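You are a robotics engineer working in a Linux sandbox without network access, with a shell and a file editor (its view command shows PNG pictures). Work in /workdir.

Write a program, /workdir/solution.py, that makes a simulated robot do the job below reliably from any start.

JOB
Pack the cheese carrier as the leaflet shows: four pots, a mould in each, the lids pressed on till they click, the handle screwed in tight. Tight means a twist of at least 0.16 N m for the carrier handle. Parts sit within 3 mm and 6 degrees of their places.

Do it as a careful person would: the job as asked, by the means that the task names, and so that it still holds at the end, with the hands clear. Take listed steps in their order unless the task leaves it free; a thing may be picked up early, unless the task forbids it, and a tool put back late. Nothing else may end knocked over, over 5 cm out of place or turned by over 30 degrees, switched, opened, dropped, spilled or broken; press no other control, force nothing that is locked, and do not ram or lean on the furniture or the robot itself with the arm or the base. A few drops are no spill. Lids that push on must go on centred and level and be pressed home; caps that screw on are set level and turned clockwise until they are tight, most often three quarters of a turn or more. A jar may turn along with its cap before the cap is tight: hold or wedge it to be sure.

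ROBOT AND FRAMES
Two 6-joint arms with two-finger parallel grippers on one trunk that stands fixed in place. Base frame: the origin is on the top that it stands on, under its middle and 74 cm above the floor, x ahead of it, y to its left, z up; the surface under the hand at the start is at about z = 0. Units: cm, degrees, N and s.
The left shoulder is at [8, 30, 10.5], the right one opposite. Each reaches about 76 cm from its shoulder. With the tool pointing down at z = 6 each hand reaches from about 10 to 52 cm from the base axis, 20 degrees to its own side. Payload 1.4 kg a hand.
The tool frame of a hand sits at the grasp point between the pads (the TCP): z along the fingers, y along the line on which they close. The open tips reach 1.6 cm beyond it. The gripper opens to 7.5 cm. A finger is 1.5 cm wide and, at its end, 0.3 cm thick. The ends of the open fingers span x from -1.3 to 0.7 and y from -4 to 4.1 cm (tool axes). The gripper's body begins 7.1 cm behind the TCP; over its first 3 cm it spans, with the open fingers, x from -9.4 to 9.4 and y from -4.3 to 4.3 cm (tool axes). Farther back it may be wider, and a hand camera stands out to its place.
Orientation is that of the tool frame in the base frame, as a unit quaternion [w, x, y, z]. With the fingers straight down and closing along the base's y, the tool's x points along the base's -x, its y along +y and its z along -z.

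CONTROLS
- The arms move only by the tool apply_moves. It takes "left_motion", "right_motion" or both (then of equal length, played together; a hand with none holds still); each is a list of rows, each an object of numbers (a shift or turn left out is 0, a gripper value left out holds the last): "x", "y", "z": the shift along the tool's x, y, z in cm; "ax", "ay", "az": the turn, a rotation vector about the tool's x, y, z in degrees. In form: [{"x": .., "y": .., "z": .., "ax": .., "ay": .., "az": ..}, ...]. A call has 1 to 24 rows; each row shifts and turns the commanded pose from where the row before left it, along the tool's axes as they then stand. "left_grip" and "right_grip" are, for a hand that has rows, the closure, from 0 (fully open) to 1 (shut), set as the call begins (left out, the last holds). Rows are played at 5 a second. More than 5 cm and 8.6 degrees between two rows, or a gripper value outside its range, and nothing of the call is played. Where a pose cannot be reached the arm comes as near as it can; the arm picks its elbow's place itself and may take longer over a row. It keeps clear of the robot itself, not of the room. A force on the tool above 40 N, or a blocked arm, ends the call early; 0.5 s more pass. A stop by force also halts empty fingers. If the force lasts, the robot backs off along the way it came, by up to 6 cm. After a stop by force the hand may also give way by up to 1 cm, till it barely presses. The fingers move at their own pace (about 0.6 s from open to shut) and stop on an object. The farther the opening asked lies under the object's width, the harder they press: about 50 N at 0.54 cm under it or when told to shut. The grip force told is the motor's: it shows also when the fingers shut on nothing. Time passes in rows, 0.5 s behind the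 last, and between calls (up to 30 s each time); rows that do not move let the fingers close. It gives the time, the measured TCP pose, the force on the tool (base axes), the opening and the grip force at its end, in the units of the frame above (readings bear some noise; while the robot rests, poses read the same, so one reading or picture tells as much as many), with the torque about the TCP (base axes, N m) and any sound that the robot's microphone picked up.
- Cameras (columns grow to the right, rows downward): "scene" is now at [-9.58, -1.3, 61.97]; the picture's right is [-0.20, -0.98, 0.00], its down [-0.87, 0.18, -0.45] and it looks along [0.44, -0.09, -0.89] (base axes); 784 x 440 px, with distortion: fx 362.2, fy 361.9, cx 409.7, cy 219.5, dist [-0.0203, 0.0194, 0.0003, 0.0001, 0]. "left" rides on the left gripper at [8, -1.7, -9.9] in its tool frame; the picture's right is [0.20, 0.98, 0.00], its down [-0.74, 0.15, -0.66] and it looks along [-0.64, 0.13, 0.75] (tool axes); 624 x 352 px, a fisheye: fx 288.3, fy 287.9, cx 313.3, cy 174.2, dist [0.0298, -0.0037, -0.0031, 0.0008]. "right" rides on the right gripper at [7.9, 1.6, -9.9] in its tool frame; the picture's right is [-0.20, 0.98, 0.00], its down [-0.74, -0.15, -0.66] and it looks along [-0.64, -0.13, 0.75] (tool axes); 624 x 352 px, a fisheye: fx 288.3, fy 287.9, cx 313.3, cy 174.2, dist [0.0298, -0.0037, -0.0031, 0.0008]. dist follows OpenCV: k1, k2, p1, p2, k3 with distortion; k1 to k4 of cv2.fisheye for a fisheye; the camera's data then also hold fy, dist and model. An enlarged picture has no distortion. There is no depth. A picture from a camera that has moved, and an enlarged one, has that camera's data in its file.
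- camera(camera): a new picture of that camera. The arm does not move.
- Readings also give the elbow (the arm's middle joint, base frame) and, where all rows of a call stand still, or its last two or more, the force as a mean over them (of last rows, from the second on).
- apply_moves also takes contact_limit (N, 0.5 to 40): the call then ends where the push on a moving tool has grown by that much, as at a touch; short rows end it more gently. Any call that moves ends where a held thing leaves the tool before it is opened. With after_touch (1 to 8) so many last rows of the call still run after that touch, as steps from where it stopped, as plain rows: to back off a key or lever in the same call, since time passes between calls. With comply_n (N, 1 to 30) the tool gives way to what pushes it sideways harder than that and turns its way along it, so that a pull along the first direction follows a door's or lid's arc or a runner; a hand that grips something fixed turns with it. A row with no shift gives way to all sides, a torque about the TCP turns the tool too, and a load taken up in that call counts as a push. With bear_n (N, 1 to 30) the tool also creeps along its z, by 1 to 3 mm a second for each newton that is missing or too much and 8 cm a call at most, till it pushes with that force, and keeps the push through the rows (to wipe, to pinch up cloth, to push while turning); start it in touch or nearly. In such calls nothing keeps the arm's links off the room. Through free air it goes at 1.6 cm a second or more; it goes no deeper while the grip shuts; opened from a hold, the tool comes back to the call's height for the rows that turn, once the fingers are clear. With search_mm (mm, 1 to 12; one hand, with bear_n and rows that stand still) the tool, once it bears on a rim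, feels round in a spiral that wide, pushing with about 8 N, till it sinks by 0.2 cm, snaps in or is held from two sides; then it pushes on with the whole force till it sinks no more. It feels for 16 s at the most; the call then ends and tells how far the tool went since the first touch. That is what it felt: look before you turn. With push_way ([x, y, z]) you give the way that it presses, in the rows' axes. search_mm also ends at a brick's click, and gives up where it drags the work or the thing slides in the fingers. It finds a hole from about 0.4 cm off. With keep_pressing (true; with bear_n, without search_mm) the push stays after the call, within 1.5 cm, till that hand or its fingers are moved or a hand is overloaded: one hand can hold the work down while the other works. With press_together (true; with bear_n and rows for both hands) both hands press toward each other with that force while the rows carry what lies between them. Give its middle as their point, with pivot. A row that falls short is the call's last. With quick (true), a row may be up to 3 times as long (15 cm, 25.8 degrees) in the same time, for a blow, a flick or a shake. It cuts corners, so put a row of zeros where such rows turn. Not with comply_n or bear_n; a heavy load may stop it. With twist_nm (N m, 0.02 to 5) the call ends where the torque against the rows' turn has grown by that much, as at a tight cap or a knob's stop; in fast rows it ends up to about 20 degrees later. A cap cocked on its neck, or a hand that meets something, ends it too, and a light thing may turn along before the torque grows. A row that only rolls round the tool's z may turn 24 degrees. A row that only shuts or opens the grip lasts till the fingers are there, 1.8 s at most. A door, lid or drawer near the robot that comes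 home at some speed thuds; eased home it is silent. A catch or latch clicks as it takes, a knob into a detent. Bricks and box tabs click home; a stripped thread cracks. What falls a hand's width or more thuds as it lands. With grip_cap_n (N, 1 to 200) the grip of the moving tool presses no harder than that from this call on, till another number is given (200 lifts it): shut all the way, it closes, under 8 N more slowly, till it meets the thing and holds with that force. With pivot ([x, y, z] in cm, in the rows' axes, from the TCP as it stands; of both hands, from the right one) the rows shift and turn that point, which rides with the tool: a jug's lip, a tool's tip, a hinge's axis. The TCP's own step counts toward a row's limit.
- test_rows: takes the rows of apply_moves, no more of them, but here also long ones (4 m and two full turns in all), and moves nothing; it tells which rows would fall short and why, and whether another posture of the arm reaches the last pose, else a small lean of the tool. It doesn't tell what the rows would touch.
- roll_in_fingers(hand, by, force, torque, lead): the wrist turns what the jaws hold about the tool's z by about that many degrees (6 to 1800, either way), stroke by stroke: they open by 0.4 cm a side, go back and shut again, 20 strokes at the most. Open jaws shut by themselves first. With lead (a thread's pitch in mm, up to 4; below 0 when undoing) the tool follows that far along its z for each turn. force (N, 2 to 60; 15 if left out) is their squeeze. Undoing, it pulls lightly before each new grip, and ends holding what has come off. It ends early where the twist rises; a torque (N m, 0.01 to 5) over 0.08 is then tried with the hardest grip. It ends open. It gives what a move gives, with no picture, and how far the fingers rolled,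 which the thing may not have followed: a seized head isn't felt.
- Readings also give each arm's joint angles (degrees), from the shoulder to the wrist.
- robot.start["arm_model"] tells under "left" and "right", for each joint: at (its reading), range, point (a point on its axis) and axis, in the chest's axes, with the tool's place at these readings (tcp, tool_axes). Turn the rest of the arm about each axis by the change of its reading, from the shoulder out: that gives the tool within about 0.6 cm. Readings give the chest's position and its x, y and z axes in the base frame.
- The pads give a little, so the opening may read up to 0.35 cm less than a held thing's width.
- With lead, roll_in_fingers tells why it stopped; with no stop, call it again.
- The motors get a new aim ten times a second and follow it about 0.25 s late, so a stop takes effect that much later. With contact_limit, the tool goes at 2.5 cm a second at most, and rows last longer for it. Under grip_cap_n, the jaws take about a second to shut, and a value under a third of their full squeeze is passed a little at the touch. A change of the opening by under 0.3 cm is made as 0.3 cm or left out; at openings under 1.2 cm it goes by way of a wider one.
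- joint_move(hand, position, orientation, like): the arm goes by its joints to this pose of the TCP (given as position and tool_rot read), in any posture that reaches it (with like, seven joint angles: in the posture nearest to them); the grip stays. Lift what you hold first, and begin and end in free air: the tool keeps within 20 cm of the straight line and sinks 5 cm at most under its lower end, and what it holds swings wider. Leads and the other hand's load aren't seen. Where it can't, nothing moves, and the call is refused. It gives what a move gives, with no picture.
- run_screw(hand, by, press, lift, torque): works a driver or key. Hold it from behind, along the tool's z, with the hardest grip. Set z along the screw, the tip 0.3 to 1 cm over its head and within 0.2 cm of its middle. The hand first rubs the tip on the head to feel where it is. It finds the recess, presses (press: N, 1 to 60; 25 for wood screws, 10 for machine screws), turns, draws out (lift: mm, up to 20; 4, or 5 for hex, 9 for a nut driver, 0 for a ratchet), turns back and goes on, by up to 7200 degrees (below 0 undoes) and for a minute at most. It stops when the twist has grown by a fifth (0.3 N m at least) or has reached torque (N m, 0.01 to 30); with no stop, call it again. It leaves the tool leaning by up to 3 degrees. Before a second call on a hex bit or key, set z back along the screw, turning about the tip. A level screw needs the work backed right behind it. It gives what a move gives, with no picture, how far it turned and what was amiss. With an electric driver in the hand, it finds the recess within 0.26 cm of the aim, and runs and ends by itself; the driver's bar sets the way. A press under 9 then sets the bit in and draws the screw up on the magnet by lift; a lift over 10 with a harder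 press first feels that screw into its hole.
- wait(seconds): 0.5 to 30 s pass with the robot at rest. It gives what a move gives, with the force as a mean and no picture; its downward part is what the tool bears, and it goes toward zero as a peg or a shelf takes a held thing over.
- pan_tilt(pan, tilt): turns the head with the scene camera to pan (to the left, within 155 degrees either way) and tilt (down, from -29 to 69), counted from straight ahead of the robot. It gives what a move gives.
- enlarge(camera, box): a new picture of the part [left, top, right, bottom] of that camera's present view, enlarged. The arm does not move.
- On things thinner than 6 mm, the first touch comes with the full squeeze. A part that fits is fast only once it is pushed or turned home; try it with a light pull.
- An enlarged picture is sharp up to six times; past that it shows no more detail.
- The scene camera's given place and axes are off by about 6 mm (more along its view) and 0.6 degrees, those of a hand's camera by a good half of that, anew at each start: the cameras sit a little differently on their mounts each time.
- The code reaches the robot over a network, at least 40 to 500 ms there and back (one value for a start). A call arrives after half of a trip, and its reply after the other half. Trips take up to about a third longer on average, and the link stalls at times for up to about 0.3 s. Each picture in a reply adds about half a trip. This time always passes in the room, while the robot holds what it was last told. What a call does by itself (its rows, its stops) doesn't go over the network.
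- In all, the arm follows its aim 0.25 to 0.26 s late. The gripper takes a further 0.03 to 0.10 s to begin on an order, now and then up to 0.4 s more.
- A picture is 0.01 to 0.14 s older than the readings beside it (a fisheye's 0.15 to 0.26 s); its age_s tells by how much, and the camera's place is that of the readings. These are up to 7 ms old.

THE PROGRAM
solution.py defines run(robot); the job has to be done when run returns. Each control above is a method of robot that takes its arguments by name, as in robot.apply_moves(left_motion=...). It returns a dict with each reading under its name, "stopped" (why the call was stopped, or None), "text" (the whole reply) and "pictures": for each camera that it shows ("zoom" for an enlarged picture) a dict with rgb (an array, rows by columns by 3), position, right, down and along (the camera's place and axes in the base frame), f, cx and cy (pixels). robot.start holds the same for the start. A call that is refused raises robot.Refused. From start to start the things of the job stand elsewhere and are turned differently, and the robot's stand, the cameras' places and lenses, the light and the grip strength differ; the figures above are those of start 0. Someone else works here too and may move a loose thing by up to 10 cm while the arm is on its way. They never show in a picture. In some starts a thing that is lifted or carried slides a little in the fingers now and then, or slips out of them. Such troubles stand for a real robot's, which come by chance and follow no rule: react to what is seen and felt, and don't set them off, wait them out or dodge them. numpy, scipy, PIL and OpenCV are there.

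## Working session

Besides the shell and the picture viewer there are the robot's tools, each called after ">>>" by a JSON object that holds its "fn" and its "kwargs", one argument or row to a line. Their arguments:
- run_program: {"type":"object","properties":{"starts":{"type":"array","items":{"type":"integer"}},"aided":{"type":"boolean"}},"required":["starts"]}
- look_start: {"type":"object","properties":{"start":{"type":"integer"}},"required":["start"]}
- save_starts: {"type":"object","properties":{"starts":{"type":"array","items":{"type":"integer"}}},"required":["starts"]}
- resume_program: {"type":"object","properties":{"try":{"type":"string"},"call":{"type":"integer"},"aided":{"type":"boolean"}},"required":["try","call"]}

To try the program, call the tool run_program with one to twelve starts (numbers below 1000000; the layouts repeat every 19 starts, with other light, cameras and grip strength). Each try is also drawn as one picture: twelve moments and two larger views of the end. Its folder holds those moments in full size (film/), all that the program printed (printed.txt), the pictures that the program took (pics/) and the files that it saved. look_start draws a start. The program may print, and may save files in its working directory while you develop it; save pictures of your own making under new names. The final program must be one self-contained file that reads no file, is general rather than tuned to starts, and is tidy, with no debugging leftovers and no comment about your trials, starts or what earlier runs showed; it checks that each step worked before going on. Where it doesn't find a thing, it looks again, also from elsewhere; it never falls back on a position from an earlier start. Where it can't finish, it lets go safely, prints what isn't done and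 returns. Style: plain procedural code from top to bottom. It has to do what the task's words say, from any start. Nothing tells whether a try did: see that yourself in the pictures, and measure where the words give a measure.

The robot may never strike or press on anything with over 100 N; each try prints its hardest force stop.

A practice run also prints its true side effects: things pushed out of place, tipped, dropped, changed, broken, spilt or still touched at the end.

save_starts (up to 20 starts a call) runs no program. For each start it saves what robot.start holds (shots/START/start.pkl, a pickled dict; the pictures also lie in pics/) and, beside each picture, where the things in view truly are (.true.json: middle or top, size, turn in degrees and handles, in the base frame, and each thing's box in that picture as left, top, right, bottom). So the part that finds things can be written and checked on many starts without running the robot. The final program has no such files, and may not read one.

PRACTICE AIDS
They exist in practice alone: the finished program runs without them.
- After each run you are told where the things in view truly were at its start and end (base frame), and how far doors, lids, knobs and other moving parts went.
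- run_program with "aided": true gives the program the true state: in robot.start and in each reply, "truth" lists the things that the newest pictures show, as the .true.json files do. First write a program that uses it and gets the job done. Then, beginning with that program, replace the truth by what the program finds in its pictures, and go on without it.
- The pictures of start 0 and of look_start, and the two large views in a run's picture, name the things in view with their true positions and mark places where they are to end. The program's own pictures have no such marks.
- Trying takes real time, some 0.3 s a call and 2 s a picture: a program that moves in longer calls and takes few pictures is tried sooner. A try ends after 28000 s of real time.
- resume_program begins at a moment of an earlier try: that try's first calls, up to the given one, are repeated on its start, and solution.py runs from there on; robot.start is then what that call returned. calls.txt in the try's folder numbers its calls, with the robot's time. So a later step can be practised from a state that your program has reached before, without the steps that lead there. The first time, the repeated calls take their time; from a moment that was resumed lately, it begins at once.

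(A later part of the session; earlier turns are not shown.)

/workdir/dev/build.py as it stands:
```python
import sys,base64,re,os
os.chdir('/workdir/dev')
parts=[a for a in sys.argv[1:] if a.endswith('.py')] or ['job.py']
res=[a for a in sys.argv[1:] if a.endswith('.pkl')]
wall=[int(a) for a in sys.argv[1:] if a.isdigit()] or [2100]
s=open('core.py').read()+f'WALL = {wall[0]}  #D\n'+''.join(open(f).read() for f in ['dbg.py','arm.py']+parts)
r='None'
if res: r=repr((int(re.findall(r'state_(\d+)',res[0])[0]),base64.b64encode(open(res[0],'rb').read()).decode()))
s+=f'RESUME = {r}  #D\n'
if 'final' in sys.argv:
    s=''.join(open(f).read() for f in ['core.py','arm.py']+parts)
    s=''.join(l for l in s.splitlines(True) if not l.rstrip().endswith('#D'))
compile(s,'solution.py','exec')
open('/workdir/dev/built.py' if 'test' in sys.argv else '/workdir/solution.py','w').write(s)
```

View /tmp/a.png

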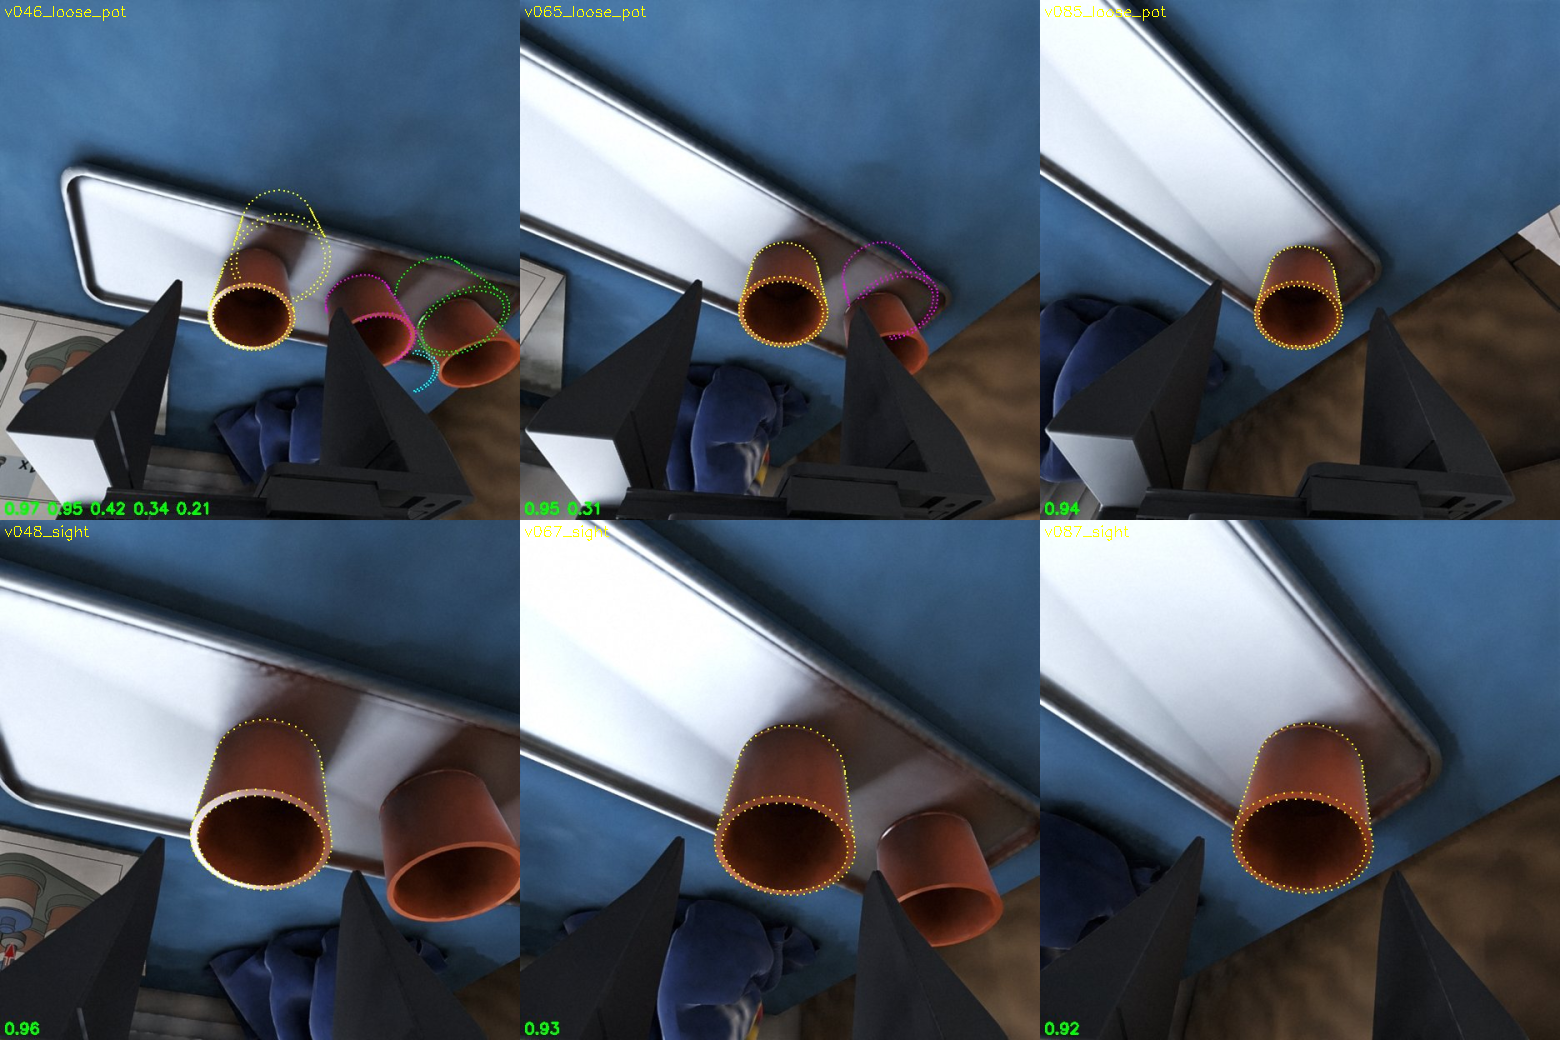

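```bash
cd /workdir/dev; wc -l core.py arm.py job.py dbg.py build.py; cat core.py
```

```text
  319 core.py
  365 arm.py
  653 job.py
   50 dbg.py
   14 build.py
 1401 total
"""Packs the cheese carrier: pots, moulds, lids and handle. Units are cm, degrees and N, in the base frame."""
import cv2
import numpy as np
from scipy.ndimage import map_coordinates
from scipy.spatial import cKDTree
from scipy.spatial.transform import Rotation

# ---------------------------------------------------------------- the things

UP = np.array([0.0, 0.0, 1.0])

# Per part: its hand, number and height; what it goes onto, its foot's height over the carrier's plate and how deep it
# goes in; where it is gripped when it stands and when it lies (height on the part, depth on the pad, width there);
# the tilt from which it settles upright by itself, and the tilts at which it can rest on a table.
PARTS = {
    "pot": dict(hand="left", count=4, height=5.0, onto="socket", seat=0.0, depth=1.6,
                standing=(4.0, 0.3, 5.35), lying=(3.3, 0.3, 5.25), steady=27, rests=(0, 88, 180)),
    "mould": dict(hand="right", count=4, height=5.2, onto="pot", seat=1.2, depth=3.82,
                  standing=(4.55, 0.3, 5.35), lying=(4.4, 0.3, 5.35), steady=22, rests=(0, 83, 180)),
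    "lid": dict(hand="right", count=4, height=2.2, onto="mould", seat=6.0, depth=0.4,
                standing=(1.9, 0.75, 1.85), lying=(0.6, 0.7, 5.5), steady=70, rests=(0, 143, 180)),
    "handle": dict(hand="right", count=1, height=10.5, onto="boss", seat=1.56, depth=0.8,
                   standing=(9.35, 0.2, 2.9), lying=(9.3, 0.65, 2.9), steady=0, rests=(0, 90)),
}

# The four sockets and the middle of the carrier's plate.
PLACES = np.array([(4.39, 4.39, 1.4), (4.39, -4.39, 1.4), (-4.39, 4.39, 1.4), (-4.39, -4.39, 1.4), (0.0, 0.0, 1.4)])
MIDDLE = 4
CARRIER = [("boss" if k == MIDDLE else "socket", foot) for k, foot in enumerate(PLACES)]

# Outline of one open finger near its tip, in the tool frame.
FINGER_LINES = np.array([[(0.45, 4.07, 1.6), (0.6, 4.35, -0.72)], [(0.6, 4.35, -0.72), (0.7, 4.76, -2.5)],
                         [(-0.38, 3.75, 1.5), (-2.92, 3.75, -1.5)], [(0.45, 3.75, 1.6), (0.45, 4.07, 1.6)],
                         [(0.45, 3.75, 1.6), (-0.38, 3.75, 1.6)]])

# Turned shapes, in cm from their foot: sharp rims (height, radius) and walls (height, radius, height, radius).
SHAPES = {
    "pot": {"rims": [(5.0, 2.675), (5.0, 2.4), (0.3, 2.45)], "walls": [(0.3, 2.45, 5.0, 2.675)]},
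    "mould": {"rims": [(5.2, 2.675), (5.2, 2.37), (3.82, 2.675), (0.16, 2.07)],
              "walls": [(3.82, 2.675, 5.2, 2.675), (0.16, 2.07, 3.82, 2.27)]},
    "lid": {"rims": [(0.7, 2.65), (0.49, 2.75), (2.2, 0.79), (0.7, 0.77), (1.91, 0.93)],
            "walls": [(0.49, 2.75, 0.7, 2.65), (0.7, 0.77, 1.91, 0.77), (1.91, 0.93, 2.2, 0.79)]},
    "handle": {"rims": [(0.0, 1.39), (1.1, 1.39), (8.33, 1.47), (10.47, 1.28)],
               "walls": [(0.0, 1.39, 1.1, 1.39), (1.1, 1.39, 1.6, 0.6), (1.6, 0.6, 7.42, 0.6), (7.42, 0.68, 8.33, 1.47),
                         (8.33, 1.47, 10.33, 1.47), (10.33, 1.47, 10.47, 1.28)]},
    "socket": {"rims": [(1.56, 3.19), (1.56, 2.79), (0.0, 3.19)], "walls": [(0.0, 3.19, 1.56, 3.19)]},
    "boss": {"rims": [(1.56, 1.33), (0.0, 1.38), (2.33, 0.3)], "walls": [(0.0, 1.38, 1.56, 1.38), (1.56, 0.38, 2.3, 0.38)]},
    "fingers": {"rims": [], "walls": [], "lines": np.vstack([FINGER_LINES, FINGER_LINES * [1, -1, 1]])},
}

# Spots on each part that show its colour.
CORES = {"pot": [(0, 0, 1.5), (0, 0, 3.0), (1.5, 0, 4.3), (-1.5, 0, 4.3), (0, 1.5, 4.3), (0, -1.5, 4.3)],
         "mould": [(0, 0, 5.0), (1.3, 0, 4.8), (-1.3, 0, 4.8), (0, 1.3, 4.8), (0, -1.3, 4.8)],
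         "lid": [(0, 0, 1.5), (1.9, 0, 0.6), (-1.9, 0, 0.6), (0, 1.9, 0.6), (0, -1.9, 0.6)],
         "handle": [(0, 0, 9.4), (0.7, 0, 9.4), (-0.7, 0, 9.4), (0, 0.7, 9.4), (0, -0.7, 9.4)]}


def unit(v):
    return v / np.linalg.norm(v, axis=-1, keepdims=True)


def turn(vector):
    return Rotation.from_rotvec(np.asarray(vector, float), degrees=True).as_matrix()


def between(a, b):
    """The shortest turn that takes direction a to direction b."""
    return Rotation.align_vectors([b], [a])[0].as_matrix()


def compass(direction):
    return np.degrees(np.arctan2(direction[1], direction[0]))


def thing(parts, place, axes=None):
    """A rigid group of shapes: one shape's name, or a list of (name, foot in the group's own frame)."""
    if isinstance(parts, str):
        parts = [(parts, np.zeros(3))]
    return {"name": parts[0][0], "parts": parts, "p": np.array(place, float), "R": np.eye(3) if axes is None else axes}


def middle(item):
    return item["p"] + item["R"][:, 2] * (PARTS[item["name"]]["height"] / 2 if item["name"] in PARTS else 0)


def apart(one, other):
    return np.linalg.norm(middle(one) - middle(other))


def tilt_of(item):
    return np.degrees(np.arccos(np.clip(item["R"][2, 2], -1, 1)))


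def lowest(item):
    axis = item["R"][:, 2]
    return item["p"][2] + min(z * axis[2] - r * np.hypot(*axis[:2]) for z, r in SHAPES[item["name"]]["rims"] + [(0, 1)])


def resting(name, tilt, heading, spot):
    """The part tipped toward the heading, with its middle over the spot and its lowest point at the spot's height."""
    item = thing(name, np.zeros(3), turn([0, 0, heading]) @ turn([0, tilt, 0]))
    return dict(item, p=spot - np.append(middle(item)[:2], lowest(item)))


# ---------------------------------------------------------------- finding things in pictures

def project(view, points):
    """Pixels of base-frame points in an enlarged (distortion-free) picture."""
    d = points - view["position"]
    depth = np.maximum(d @ view["along"], 0.5)
    return np.stack([view["cx"] + view["f"] * (d @ view["right"]) / depth,
                     view["cy"] + view["f"] * (d @ view["down"]) / depth], -1)


def find_edges(view):
    """Adds the picture's edge points, and per edge direction the distance to the nearest of them."""
    image = cv2.GaussianBlur(np.sqrt(view["rgb"].astype(np.float32) + 12.0) * 20.0, (0, 0), 1.1)
    gx, gy = cv2.Sobel(image, cv2.CV_32F, 1, 0), cv2.Sobel(image, cv2.CV_32F, 0, 1)
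    xx, yy, xy = (gx * gx).mean(2), (gy * gy).mean(2), (gx * gy).mean(2)
    angle = 0.5 * np.arctan2(2 * xy, xx - yy)
    strength = np.sqrt(0.5 * (xx + yy + np.hypot(xx - yy, 2 * xy)))
    low = max(9.0, 2.2 * float(np.median(strength)))
    crest = cv2.Canny((8 * strength * np.cos(angle)).astype(np.int16), (8 * strength * np.sin(angle)).astype(np.int16),
                      8 * low, 16 * low, L2gradient=True)
    v, u = np.nonzero(crest)
    a = angle[v, u]
    before, after = (map_coordinates(strength, [v + s * np.sin(a), u + s * np.cos(a)], order=1, mode="nearest")
                     for s in (-1, 1))
    shift = np.clip(0.5 * (after - before) / np.maximum(2 * strength[v, u] - before - after, 1e-3), -0.7, 0.7)
    view["edges"] = np.c_[u + shift * np.cos(a), v + shift * np.sin(a)]
    view["tree"] = cKDTree(np.c_[view["edges"], 6 * np.cos(2 * a), 6 * np.sin(2 * a)])
    view["gaps"] = np.empty((8,) + crest.shape, np.float32)
    for k in range(8):
        alike = np.cos(2 * a - k * np.pi / 4) > 0.75
        blank = np.ones(crest.shape, np.uint8)
        blank[v[alike], u[alike]] = 0
        view["gaps"][k] = cv2.distanceTransform(blank, cv2.DIST_L2, 3)
    view.setdefault("clear", np.ones(crest.shape, bool))
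    r, g, b = cv2.split(cv2.GaussianBlur(view["rgb"].astype(np.float32), (0, 0), 1.5) + 2.0)
    view["tints"] = {"pot": (r > 1.45 * g) & (r > 1.5 * b), "lid": (b > 1.35 * g) & (b > 1.55 * r),
                     "handle": (r > 1.35 * b) & (r > 40) & (np.abs(g - b - 0.58 * (r - b)) < 0.25 * (r - b)),
                     "mould": (np.minimum(r, b) > 0.72 * np.maximum(r, b)) & (g > 70)}


def hidden(points, eye, item, margin):
    """Which points the item's walls, grown by the margin, hide from the eye."""
    out = np.zeros(len(points), bool)
    start, way = (eye - item["p"]) @ item["R"], (points - eye) @ item["R"]
    rise = np.where(np.abs(way[:, 2]) < 1e-6, 1e-6, way[:, 2])
    for name, foot in item["parts"]:
        o = start - foot
        for z0, r0, z1, r1 in SHAPES[name]["walls"]:
            flare = (r1 - r0) / (z1 - z0)
            radius, growth = r0 + margin + flare * (o[2] - z0), flare * rise
            a = way[:, 0] ** 2 + way[:, 1] ** 2 - growth ** 2
            b = way[:, :2] @ o[:2] - radius * growth
            low, high = (z0 - margin - o[2]) / rise, (z1 + margin - o[2]) / rise
            enter, leave = np.maximum(np.minimum(low, high), 0), np.minimum(np.maximum(low, high), 1)
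            t = np.stack([enter, leave, np.clip(-b / np.maximum(a, 1e-9), enter, leave)])
            out |= (enter < leave) & ((a * t * t + 2 * b * t).min(0) + o[:2] @ o[:2] < radius ** 2)
    return out


def outline(view, item, others=(), spacing=0.3):
    """The item's edges that the view should show: points and their directions, in the item's frame."""
    eye = (view["position"] - item["p"]) @ item["R"]
    points, ways = [], []
    for name, foot in item["parts"]:
        for height, radius in SHAPES[name]["rims"]:
            a = np.linspace(0, 2 * np.pi, int(2 * np.pi * radius / spacing) + 1, endpoint=False)
            points.append(foot + np.c_[radius * np.cos(a), radius * np.sin(a), np.full(len(a), height)])
            ways.append(np.c_[-np.sin(a), np.cos(a), 0 * a])
        for a, b in np.array(SHAPES[name].get("lines", ())):
            share = np.linspace(0, 1, 2 * int(np.linalg.norm(b - a) / spacing * 2) + 3)[1::2]
            points.append(foot + a + np.outer(share, b - a))
            ways.append(np.tile(unit(b - a), (len(share), 1)))
        o = eye - foot
        for z0, r0, z1, r1 in SHAPES[name]["walls"]:
            flare, z = (r1 - r0) / (z1 - z0), np.arange(z0 + spacing / 2, z1 - 0.1, spacing)
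            cosine = (r0 + flare * (o[2] - z0)) / max(np.hypot(o[0], o[1]), 1e-6)
            for side in (-1, 1) if abs(cosine) < 0.95 else ():
                a = np.arctan2(o[1], o[0]) + side * np.arccos(cosine)
                way = np.array([flare * np.cos(a), flare * np.sin(a), 1.0])
                points.append(foot + [r0 * np.cos(a), r0 * np.sin(a), z0] + np.outer(z - z0, way))
                ways.append(np.tile(unit(way), (len(z), 1)))
    points, ways = np.vstack(points), np.vstack(ways)
    world = points @ item["R"].T + item["p"]
    keep = ~hidden(world, view["position"], item, -0.04)
    for other in others:
        keep &= ~hidden(world, view["position"], other, 0.12)
    return points[keep], ways[keep]


def in_view(view, pixels):
    """Rounded pixel indices, and which of them lie in the picture and clear of the fingers."""
    rows, columns = view["clear"].shape
    u, v = np.rint(pixels[..., 0]).astype(int), np.rint(pixels[..., 1]).astype(int)
    inside = (u > 1) & (u < columns - 2) & (v > 1) & (v < rows - 2)
    u, v = np.clip(u, 0, columns - 1), np.clip(v, 0, rows - 1)
    return u, v, inside & view["clear"][v, u]


def edge_normals(view, world, ways):
    pixels = project(view, world)
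    step = project(view, world + 0.02 * ways) - pixels
    return pixels, np.arctan2(step[..., 0], -step[..., 1])


def match(view, item, points, ways, shifts, reach):
    """For each shift of the item, the share of its outline that lies within reach (pixels) of like edges."""
    world = points @ item["R"].T + item["p"]
    _, angle = edge_normals(view, world, ways @ item["R"].T)
    u, v, seen = in_view(view, project(view, world + shifts[:, None]))
    gap = view["gaps"][np.rint(angle * 8 / np.pi).astype(int) % 8, v, u]
    return (np.maximum(0, 1 - gap / reach) * seen).sum(1) / np.maximum(seen.sum(1), 0.5 * len(points) + 1)


def refine(view, item, others=(), slack=(1.0, 1.0, 1.0, 4.0, 4.0, 4.0), reaches=(5, 4, 3, 2.2, 1.6, 1.2, 1.2)):
    """Fits the item's pose to the edges; slack is how far it may be off (cm along, degrees about x, y, z)."""
    item = dict(item)
    moved, stiffness = np.zeros(6), np.diag(4.0 / np.square(slack))
    for k, reach in enumerate(reaches):
        if k in (0, 3):
            points, ways = outline(view, item, others)
            if len(points) < 30:
                return dict(item, fit=0.0, count=0)
        world = points @ item["R"].T + item["p"]
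        centre = world.mean(0)
        pixels, angle = edge_normals(view, world, ways @ item["R"].T)
        normal = np.c_[np.cos(angle), np.sin(angle)]
        seen = in_view(view, pixels)[2]
        distance, nearest = view["tree"].query(np.c_[pixels, 6 * np.cos(2 * angle), 6 * np.sin(2 * angle)])
        error = ((view["edges"][nearest] - pixels) * normal).sum(1)
        weight = seen * (distance < 2 * reach + 2.5) / (1 + (error / reach) ** 2) ** 2
        slope = np.stack([((project(view, world + 0.01 * e) - pixels) * normal).sum(1) * 100 for e in np.eye(3)], 1)
        jacobian = np.c_[slope, np.radians(np.cross(world - centre, slope))]
        step = np.linalg.solve(jacobian.T @ (jacobian * weight[:, None]) + stiffness,
                               jacobian.T @ (weight * error) - stiffness @ moved)
        moved += step
        item["p"] = centre + step[:3] + turn(step[3:]) @ (item["p"] - centre)
        item["R"] = turn(step[3:]) @ item["R"]
    item["count"] = int(seen.sum())
    item["fit"] = float((seen * (distance < 4) / (1 + (error / 1.5) ** 4)).sum() / max(seen.sum(), 0.4 * len(points)))
    return item


def locate(view, item, others=(), spread=1.5, slack=(1.0, 1.0, 1.0, 4.0, 4.0, 4.0), tries=6):
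    """Searches a cube of half-width spread round the item's pose and refines the best few matches."""
    points, ways = outline(view, item, others, 0.45)
    if len(points) < 8:
        return dict(item, fit=0.0, count=0)
    sight = unit(points.mean(0) @ item["R"].T + item["p"] - view["position"])
    across = unit(np.cross(sight, view["down"]))
    flat, deep = np.linspace(-spread, spread, 25), np.linspace(-spread, spread, 9)
    shifts = np.stack(np.meshgrid(flat, flat, deep), -1).reshape(-1, 3) @ [across, np.cross(sight, across), sight]
    scale = view["f"] / ((item["p"] - view["position"]) @ view["along"])
    score = match(view, item, points, ways, shifts, max(3.0, scale * spread / 10))
    found = []
    for _ in range(tries):
        best = shifts[score.argmax()]
        found.append(refine(view, dict(item, p=item["p"] + best), others, slack))
        off = shifts - best
        score[np.linalg.norm(off - 0.75 * np.outer(off @ sight, sight), axis=1) < 0.14 * spread] = -1
    return max(found, key=lambda candidate: candidate["fit"])


def tinted(view, item, shifts=np.zeros((1, 3)), others=()):
    """For each shift of the item, whether the picture has the item's colour there, and not from another thing."""
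    name = item["name"]
    if name not in CORES:
        return np.ones(len(shifts), bool)
    spots = np.array(CORES[name]) @ item["R"].T + item["p"] + shifts[:, None]
    u, v, seen = in_view(view, project(view, spots))
    for other in others:
        seen &= ~hidden(spots.reshape(-1, 3), view["position"], other, 0.0).reshape(seen.shape)
    return (view["tints"][name][v, u] & seen).sum(1) >= np.maximum(0.6 * seen.sum(1), 2)


def worth(item):
    """How much of the picture a fit explains, less what it lacks."""
    return item["count"] * (item["fit"] - 0.45)


def in_line(view, item, other):
    sight = unit(middle(item) - view["position"])
    return np.linalg.norm(np.cross(middle(other) - middle(item), sight)) < 2.3


def scan(view, postures, centre, half, slack, others=(), tries=14, step=0.4):
    """Slides each posture of a thing over the table, half (x, y) to each side of the centre; gives the best fits."""
    tile = np.arange(-5.0, 5.0, step)
    shifts = np.stack(np.meshgrid(tile, tile, [0.0]), -1).reshape(-1, 3)
    peaks = []
    for x in centre[0] + np.arange(5 - half[0], half[0], 10.0):
        for y in centre[1] + np.arange(5 - half[1], half[1], 10.0):
            for posture in postures:
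                probe = dict(posture, p=posture["p"] + [x, y, 0])
                likely = shifts[tinted(view, probe, shifts)]
                likely = likely[tinted(view, probe, likely, others)] if len(likely) else likely
                depth = (probe["p"] - view["position"]) @ view["along"]
                if len(likely) and depth > 5:
                    points, ways = outline(view, probe, spacing=0.6)
                    score = match(view, probe, points, ways, likely, max(3.0, view["f"] * step / depth))
                    while score.max() > 0.25:
                        best = likely[score.argmax()]
                        peaks.append(((score.max() - 0.2) * len(points) ** 0.5, dict(probe, p=probe["p"] + best)))
                        score[np.linalg.norm(likely - best, axis=1) < 4] = 0
    chosen = []
    for _, item in sorted(peaks, key=lambda peak: -peak[0]):
        if len(chosen) < tries and sum(apart(item, c) < 2.5 for c in chosen) < min(len(postures), 5):
            chosen.append(item)
    found = []
    for item in sorted((refine(view, c, others, slack) for c in chosen), key=worth, reverse=True):
        if item["fit"] > 0.4 and all(apart(item, c) > 3.5 for c in found):
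            item = max(item, locate(view, item, others, 0.8, slack), key=worth)
        in_sight = item["count"] > 0.5 * len(outline(view, item)[0]) and tinted(view, item, others=others)[0]
        if in_sight and all(apart(item, c) > 3.5 and not in_line(view, item, c) for c in found):
            found.append(item)
    return found
```

```bash
cd /workdir/dev; cat arm.py
```

```text
# ---------------------------------------------------------------- arms

state = {}
SIDE = {"left": 1, "right": -1}
JOINTS = [0, 1, 3, 4, 5, 6]
STIFFNESS = np.array([80.0, 80.0, 80.0, 40.0, 10.0, 10.0]) * 100  # of the joints, N cm per radian
WRIST = np.array([-4.45, 0.0, -16.3])
# How far to its side of the carrier a hand may roam; on the left a counter stands beside the work top.
ROOM_BESIDE = {"left": 40.0, "right": 58.0}
OPEN = 7.5
CAMERA = {"left": np.array([8.0, -1.7, -9.9]), "right": np.array([7.9, 1.6, -9.9])}
SQUEEZE = 35
# One finger as balls (x, y from its pad, z, radius) and as slices (z, front x, back x, thickness).
FINGER_BALLS = np.array([(0.05, 0.15, 1.3, 0.35), (-0.3, 0.25, 0.0, 0.55), (-1.0, 0.4, -2.0, 1.0),
                         (-0.3, 1.0, -4.7, 1.2), (-4.2, 0.8, -5.0, 1.2), (-8.0, 0.8, -7.0, 1.4)])
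FINGER_SLICES = ((1.7, 0.5, -0.45, 0.35), (-0.7, 0.65, -2.3, 0.65), (-6.3, 1.0, -7.0, 2.3))


class Trouble(Exception):
    """A step did not work out and may be tried again."""


def call(name, **arguments):
    try:
        reply = getattr(state["robot"], name)(**arguments)
    except state["robot"].Refused as refusal:
        raise Trouble(f"{name} was refused: {refusal}")
    if "clock" in reply:
        state["reading"] = reply
    state["heard"] += str(reply.get("heard", ""))
    dbg_call(name, arguments, reply)  #D
    return reply


def reading(hand, name):
    return np.array(state["reading"][hand + "_" + name], float)


def read_axes(hand):
    return Rotation.from_quat(np.roll(reading(hand, "tool_rot"), -1)).as_matrix()


def wrist_axles(hand, place, axes):
    """The axes about which the wrist pitches, yaws and rolls at this pose."""
    pitch = unit(np.cross(UP, place + axes @ WRIST - np.append(arm_foot(hand), 0)))
    return np.array([pitch, unit(np.cross(axes[:, 2], pitch)), axes[:, 2]])


def pose(hand):
    """The TCP's place, and the tool's axes corrected by the wrist's skew that its camera has shown."""
    place, axes = reading(hand, "position"), read_axes(hand)
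    return place, turn(state[hand]["skew"] @ wrist_axles(hand, place, axes)) @ axes


def as_read(hand, place, axes):
    """What the tool's axes read when they truly stand so."""
    read = axes
    for _ in range(3):
        read = turn(-state[hand]["skew"] @ wrist_axles(hand, place, read)) @ axes
    return read


def leaning(heading, lean):
    """Tool axes with the fingers closing level, pointing down and by lean degrees toward the heading."""
    return turn([0, 0, heading]) @ turn([0, -lean, 0]) @ np.diag([-1.0, 1.0, -1.0])


def heading_of(axes):
    return compass(axes[:, 1]) - 90


def wrapped(angle):
    return (angle + 180) % 360 - 180


def arm_foot(hand):
    return np.array(state["model"][hand]["point"][0][:2]) + state["chest"][:2]


def bearing(hand, place):
    return compass(place[:2] - arm_foot(hand))


def chain(hand, angles):
    """The TCP's place, the tool's axes and the Jacobian at these joint angles."""
    model = state["model"][hand]
    spin, shift, lines = np.eye(3), np.zeros(3), []
    for joint, angle in zip(JOINTS, angles):
        point, axle = model["point"][joint] + state["chest"], np.array(model["axis"][joint])
        lines.append((spin @ point + shift, spin @ axle))
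        step = turn(axle * (angle - model["at"][joint]))
        spin, shift = spin @ step, shift + spin @ (point - step @ point)
    tcp = spin @ (model["tcp"] + state["chest"]) + shift
    points, axles = np.array(lines).transpose(1, 0, 2)
    return tcp, spin @ np.array(model["tool_axes"]).T, np.c_[np.cross(axles, tcp - points), axles].T


def joint_room(hand, place, axes):
    """Degrees left to the nearest joint limit, or to a stretched elbow, at this pose; negative if out of reach."""
    limits = np.array(state["model"][hand]["range"])[JOINTS]
    limits[2, 0] = 40.0
    axes, swing = as_read(hand, place, axes), bearing(hand, place)
    spins = np.array(state["model"][hand]["axis"])[:, 2]
    roll = np.clip(wrapped(heading_of(axes) - swing), -110, 110)
    angles = np.array([swing * np.sign(spins[0]), 15.0, 90.0, 50.0, 90.0, roll * SIDE[hand]])
    weights = np.repeat([1.0, 20.0], 3)
    for _ in range(25):
        tcp, tool, jacobian = chain(hand, angles)
        error = weights * np.append(place - tcp, Rotation.from_matrix(axes @ tool.T).as_rotvec())
        if np.linalg.norm(error) < 0.1:
            dbg_angles[:] = angles  #D
            return float(np.minimum(angles - limits[:, 0], limits[:, 1] - angles).min())
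        jacobian = weights[:, None] * jacobian
        step = np.degrees(np.linalg.solve(jacobian.T @ jacobian + 0.5 * np.eye(6), jacobian.T @ error))
        angles += step * min(1.0, 30 / np.abs(step).max())
    return -90.0
dbg_angles = np.zeros(6)  #D


def move(hand, *poses, pace=3.0, swing=8.0, rest=0, opening=None, **limits):
    """Moves the TCP straight through the poses, at most pace cm and swing degrees a row, then rests some rows.

    Tells whether one of the given limits stopped it."""
    place, axes, rows = reading(hand, "position"), read_axes(hand), []
    for goal, goal_axes in poses:
        way = goal - place
        spin = Rotation.from_matrix(axes.T @ as_read(hand, goal, goal_axes)).as_rotvec(degrees=True)
        count = int(max(1, np.ceil(np.linalg.norm(way) / pace), np.ceil(np.linalg.norm(spin) / swing)))
        for _ in range(count):
            rows.append(dict(zip(("x", "y", "z", "ax", "ay", "az"), (np.append(way @ axes, spin) / count).tolist())))
            axes = axes @ turn(spin / count)
        place = goal
    rows += [{"z": 0.0}] * rest
    jaws = {} if opening is None else {hand + "_grip": 1 - opening / OPEN}
    for first in range(0, len(rows), 24):
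        reply = call("apply_moves", **{hand + "_motion": rows[first:first + 24]}, **jaws, **limits)
        stopped = reply["stopped"]
        if state[hand]["held"] and ("left the tool" in str(stopped) or not gripping(hand)):
            state["dropped"], state[hand]["held"] = state[hand]["held"]["name"], None
            raise Trouble(f"the {state['dropped']} slipped out of the fingers")
        if stopped:
            state[hand]["wound"] = np.zeros(6)
            if not limits:
                raise Trouble(f"a move was cut short ({stopped})")
            return True
        if any("out of reach" in key for key in reply) and np.linalg.norm(reading(hand, "position") - place) > 1.5:
            raise Trouble(f"the {hand} arm fell short")
    return False


def settle(hand, place, axes, within=0.08, tries=3):
    """Takes out what friction left of the last move."""
    for _ in range(tries):
        now, now_axes = pose(hand)
        if np.linalg.norm(now - place) < within and Rotation.from_matrix(now_axes.T @ axes).magnitude() < 0.02:
            return
        move(hand, (place, axes))


def spring(hand, force):
    """How far the command has to lie beyond the tool (cm, degrees) for the soft joints to push straight down."""
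    jacobian = chain(hand, reading(hand, "joint angles")[JOINTS])[2]
    give = jacobian @ (-force * jacobian[2] / STIFFNESS)
    return np.append(give[:3], np.degrees(give[3:]))


def press(hand, force, over=None, **options):
    """Pushes down on what the hand touches with about this force, steering the TCP back over the given place."""
    place, axes = pose(hand)
    more = spring(hand, force) - state[hand]["wound"]
    state[hand]["wound"] = spring(hand, force)
    drift = 0 if over is None else (over - place) * [1, 1, 0]
    move(hand, (place + more[:3] + drift, turn(more[3:]) @ axes), pace=0.7, rest=1, **options)


def bearing_force(hand):
    """The upward force on the resting tool."""
    call("apply_moves", **{hand + "_motion": [{"z": 0.0}] * 3})
    dbg("mean force", reading(hand, "mean force"))  #D
    return reading(hand, "mean force")[2]


def set_jaws(hand, opening, force=200):
    call("apply_moves", **{hand + "_motion": [{"z": 0.0}], hand + "_grip": 1 - opening / OPEN}, grip_cap_n=force)


def gripping(hand):
    return reading(hand, "gripper_force") > 3 and reading(hand, "grip_width") > 0.8


def rise(hand, by, **options):
    place, axes = pose(hand)
    move(hand, (place + by * UP, axes), pace=1.5, **options)


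def in_hand(hand, item):
    """The item's pose in the tool frame."""
    place, axes = pose(hand)
    return dict(item, p=(item["p"] - place) @ axes, R=axes.T @ item["R"])


def at_tool(item, place, axes):
    """The base-frame pose of an item given in the tool frame."""
    return dict(item, p=place + axes @ item["p"], R=axes @ item["R"])


def packed(carrier):
    """The carrier with all that has been put into it."""
    return dict(carrier, parts=CARRIER + [(name, PLACES[k] + PARTS[name]["seat"] * UP) for name, k in state["placed"]])


def loose(name):
    return [item for item in state["loose"] if item["name"] == name]


def missing(name):
    """How many parts of this kind are neither packed, held nor known to lie somewhere."""
    held = state[PARTS[name]["hand"]]["held"]
    names = [kind for kind, _ in state["placed"]] + [item["name"] for item in state["loose"] + [held] if item]
    return PARTS[name]["count"] - names.count(name)


def obstacles(hand, skip=None):
    """The robot's own feet and what is known to be on the table, as upright posts (x, y, radius, top)."""
    posts = [(*arm_foot(side), 5.5, 16.0) for side in SIDE] + [(*state["chest"][:2], 6.0, 60.0)]
    items = [item for item in state["loose"] if not skip or apart(item, skip) > 3]
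    for item in items + ([packed(state[hand]["carrier"])] if state[hand]["carrier"] else []):
        for name, foot in item["parts"]:
            for z0, r0, z1, r1 in SHAPES[name]["walls"]:
                for z in np.linspace(z0, z1, 3) if tilt_of(item) > 20 else (z1,):
                    x, y, top = item["p"] + item["R"] @ (foot + z * UP)
                    posts.append((x, y, max(r0, r1), top + max(r0, r1) * np.hypot(*item["R"][:2, 2])))
    return np.array(posts)


def with_floor(posts, height):
    return np.vstack([posts, (0, 0, 200, height)])


def clearance(hand, place, axes, opening, posts, held=None):
    """The least gap between the posts and the fingers, the hand's camera or a held part."""
    finger = FINGER_BALLS + [0, opening / 2, 0, 0]
    balls = [finger, finger * [1, -1, 1, 1], [(*CAMERA[hand] + (0.3, 0, -0.4), 1.9)]]
    a = np.linspace(0, 2 * np.pi, 8, endpoint=False)
    for height, radius in SHAPES[held["name"]]["rims"] if held else ():
        rim = np.c_[radius * np.cos(a), radius * np.sin(a), 0 * a + height]
        balls.append(np.c_[rim @ held["R"].T + held["p"], 0 * a + 0.2])
    balls = np.vstack(balls)
    centres = balls[:, :3] @ axes.T + place
    beside = np.linalg.norm(centres[:, None, :2] - posts[:, :2], axis=2) - posts[:, 2]
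    above = centres[:, 2:] - posts[:, 3]
    gaps = np.hypot(np.maximum(beside, 0), np.maximum(above, 0)) + np.minimum(np.maximum(beside, above), 0)
    return float((gaps.min(1) - balls[:, 3]).min())


def within_reach(hand, place, axes):
    """The pose, leaned outward as far as the arm needs to get there."""
    pitch = wrist_axles(hand, place, axes)[0]
    leaned = (turn(-lean * pitch) @ axes for lean in range(0, 45, 3))
    return place, next((tool for tool in leaned if joint_room(hand, place, tool) > 3), axes)


def travel(hand, place, axes, opening=None):
    """Goes to a pose up, across and down, no higher than it takes to clear what stands between."""
    (start, start_axes), held, foot = pose(hand), state[hand]["held"], arm_foot(hand)
    first, last = bearing(hand, start), bearing(hand, place)
    swing = last + wrapped(heading_of(axes) - last) - first - wrapped(heading_of(start_axes) - first)
    lean = Rotation.from_matrix(start_axes.T @ turn([0, 0, -swing]) @ axes).as_rotvec(degrees=True)
    count = int(np.ceil(max(np.linalg.norm((place - start)[:2]) / 3, np.hypot(swing, np.linalg.norm(lean)) / 8, 1)))
    nearest = min(np.linalg.norm(start[:2] - foot), np.linalg.norm(place[:2] - foot), 24.0)
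    all_known = held and missing("pot" if hand == "left" else "mould") <= 0
    posts = obstacles(hand)
    posts = with_floor(posts[posts[:, 3] < 15], 2.8 if all_known else 5.8)
    width = max(float(reading(hand, "grip_width")), opening or 0)
    route, heights = [], []
    for share in np.linspace(0, 1, count + 1):
        out = (start + share * (place - start))[:2] - foot
        spot = foot + unit(out) * max(np.linalg.norm(out), nearest)
        tool = turn([0, 0, share * swing]) @ start_axes @ turn(share * lean)
        height = min(start[2], place[2])
        while height < 26 and clearance(hand, np.append(spot, height), tool, width, posts, held) < 1.2:
            height += 0.4
        route.append((spot, tool))
        heights.append(height)
    heights = np.array([max(heights[max(k - 1, 0):k + 2]) for k in range(count + 1)])
    heights[[0, -1]] = np.maximum(heights[[0, -1]], (start[2], place[2]))
    heights = np.minimum(np.maximum.accumulate(heights), np.maximum.accumulate(heights[::-1])[::-1])
    stops = [within_reach(hand, np.append(spot, height), tool) for (spot, tool), height in zip(route, heights)]
    leave = [stops[0]] * 2 if heights[0] > start[2] + 0.3 else []
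    arrive = [stops[-1], (place, axes)] if heights[-1] > place[2] + 0.1 else []
    move(hand, *leave, *stops[1:], *arrive, pace=3.5, swing=8.4, rest=1, opening=opening)


def park(hand, outward, distance=20):
    """Holds the hand out of the way, swung outward by so many degrees, but never beyond the work top's side."""
    room = ROOM_BESIDE[hand] + SIDE[hand] * (state["carrier"]["p"][1] - arm_foot(hand)[1]) if state["carrier"] else 0
    if room < distance:
        outward = min(outward, np.degrees(np.arcsin(max(room / distance, -1))))
    heading = SIDE[hand] * outward
    place = np.append(arm_foot(hand), 17.0) + turn([0, 0, heading]) @ [distance, 0, 0]
    travel(hand, place, leaning(heading, 10), OPEN)


# ---------------------------------------------------------------- cameras

CLOSE, WIDE, WIDEST = (150, 0, 470, 200), (115, 0, 505, 250), (60, 0, 564, 300)


def survey(target, half_width):
    """An enlarged picture by the head camera that covers half_width cm to each side of the target."""
    head = state["head"]
    sight = target - head["position"]
    tilt = np.degrees(np.arctan2(-sight[2], np.hypot(sight[0], sight[1])))
    call("pan_tilt", pan=float(compass(sight)), tilt=float(min(tilt, 68.0)))
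    half = min(head["f"] * half_width / np.linalg.norm(sight), 340.0)
    box = [head["cx"] - half, head["cy"] - 0.56 * half, head["cx"] + half, head["cy"] + 0.56 * half]
    view = dict(call("enlarge", camera="scene", box=[int(edge) for edge in box])["pictures"]["zoom"])
    view["position"] = view["position"] + state["head offset"] * np.array(view["along"])
    find_edges(view)
    return view


def look(hand, box=CLOSE):
    """An enlarged picture by a hand's camera, placed by where it shows the fingertips, with the fingers masked."""
    view = dict(call("enlarge", camera=hand, box=list(box))["pictures"]["zoom"])
    find_edges(view)
    mounts, opening = state[hand]["mounts"], float(reading(hand, "grip_width"))
    place, axes = pose(hand)
    view["position"] = (view["position"] - place) @ read_axes(hand)
    for key in ("right", "down", "along"):
        view[key] = view[key] @ read_axes(hand)
    if opening > OPEN - 0.1 and len(mounts) < 5:
        tips = locate(view, thing("fingers", np.zeros(3)), spread=1.1, slack=(0.4, 0.4, 0.4, 0.2, 0.2, 0.2), tries=10)
        dbg("tips", tips["p"], tips["fit"])  #D
        if tips["fit"] > 0.55:
            mounts.append(tips["p"])
    if mounts:
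        view["position"] = view["position"] - np.median(mounts, axis=0)
    covered = np.zeros(view["clear"].shape, np.uint8)
    for side in (-1, 1):
        slices = [[(x, side * (opening / 2 + y), z) for x in (front, back) for y in (0, thick)]
                  for z, front, back, thick in FINGER_SLICES]
        for near, far in zip(slices, slices[1:]):
            cv2.fillConvexPoly(covered, cv2.convexHull(project(view, np.array(near + far)).astype(np.int32)), 1)
    view["clear"] = cv2.dilate(covered, np.ones((9, 9), np.uint8)) == 0
    view["position"] = place + axes @ view["position"]
    for key in ("right", "down", "along"):
        view[key] = axes @ view[key]
    return view


def level(hand, view, upright):
    """Corrects the hand's tilt, and its picture's, so that a thing known to stand upright does; gives that thing."""
    place, axes = pose(hand)
    tilt = Rotation.from_matrix(between(upright["R"][:, 2], UP)).as_rotvec(degrees=True)
    state[hand]["skew"] = state[hand]["skew"] + tilt[:2] @ np.linalg.pinv(wrist_axles(hand, place, axes)[:, :2])
    state[hand]["levelled"] = True
    fix = pose(hand)[1] @ axes.T
    view["position"] = place + fix @ (view["position"] - place)
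    for key in ("right", "down", "along"):
        view[key] = fix @ view[key]
    dbg("level", Rotation.from_matrix(fix).as_rotvec(degrees=True), "skew", state[hand]["skew"], "q", reading(hand, "joint angles")[JOINTS].round(0), "at", upright["p"])  #D
    return dict(upright, p=place + fix @ (upright["p"] - place), R=fix @ upright["R"])
```

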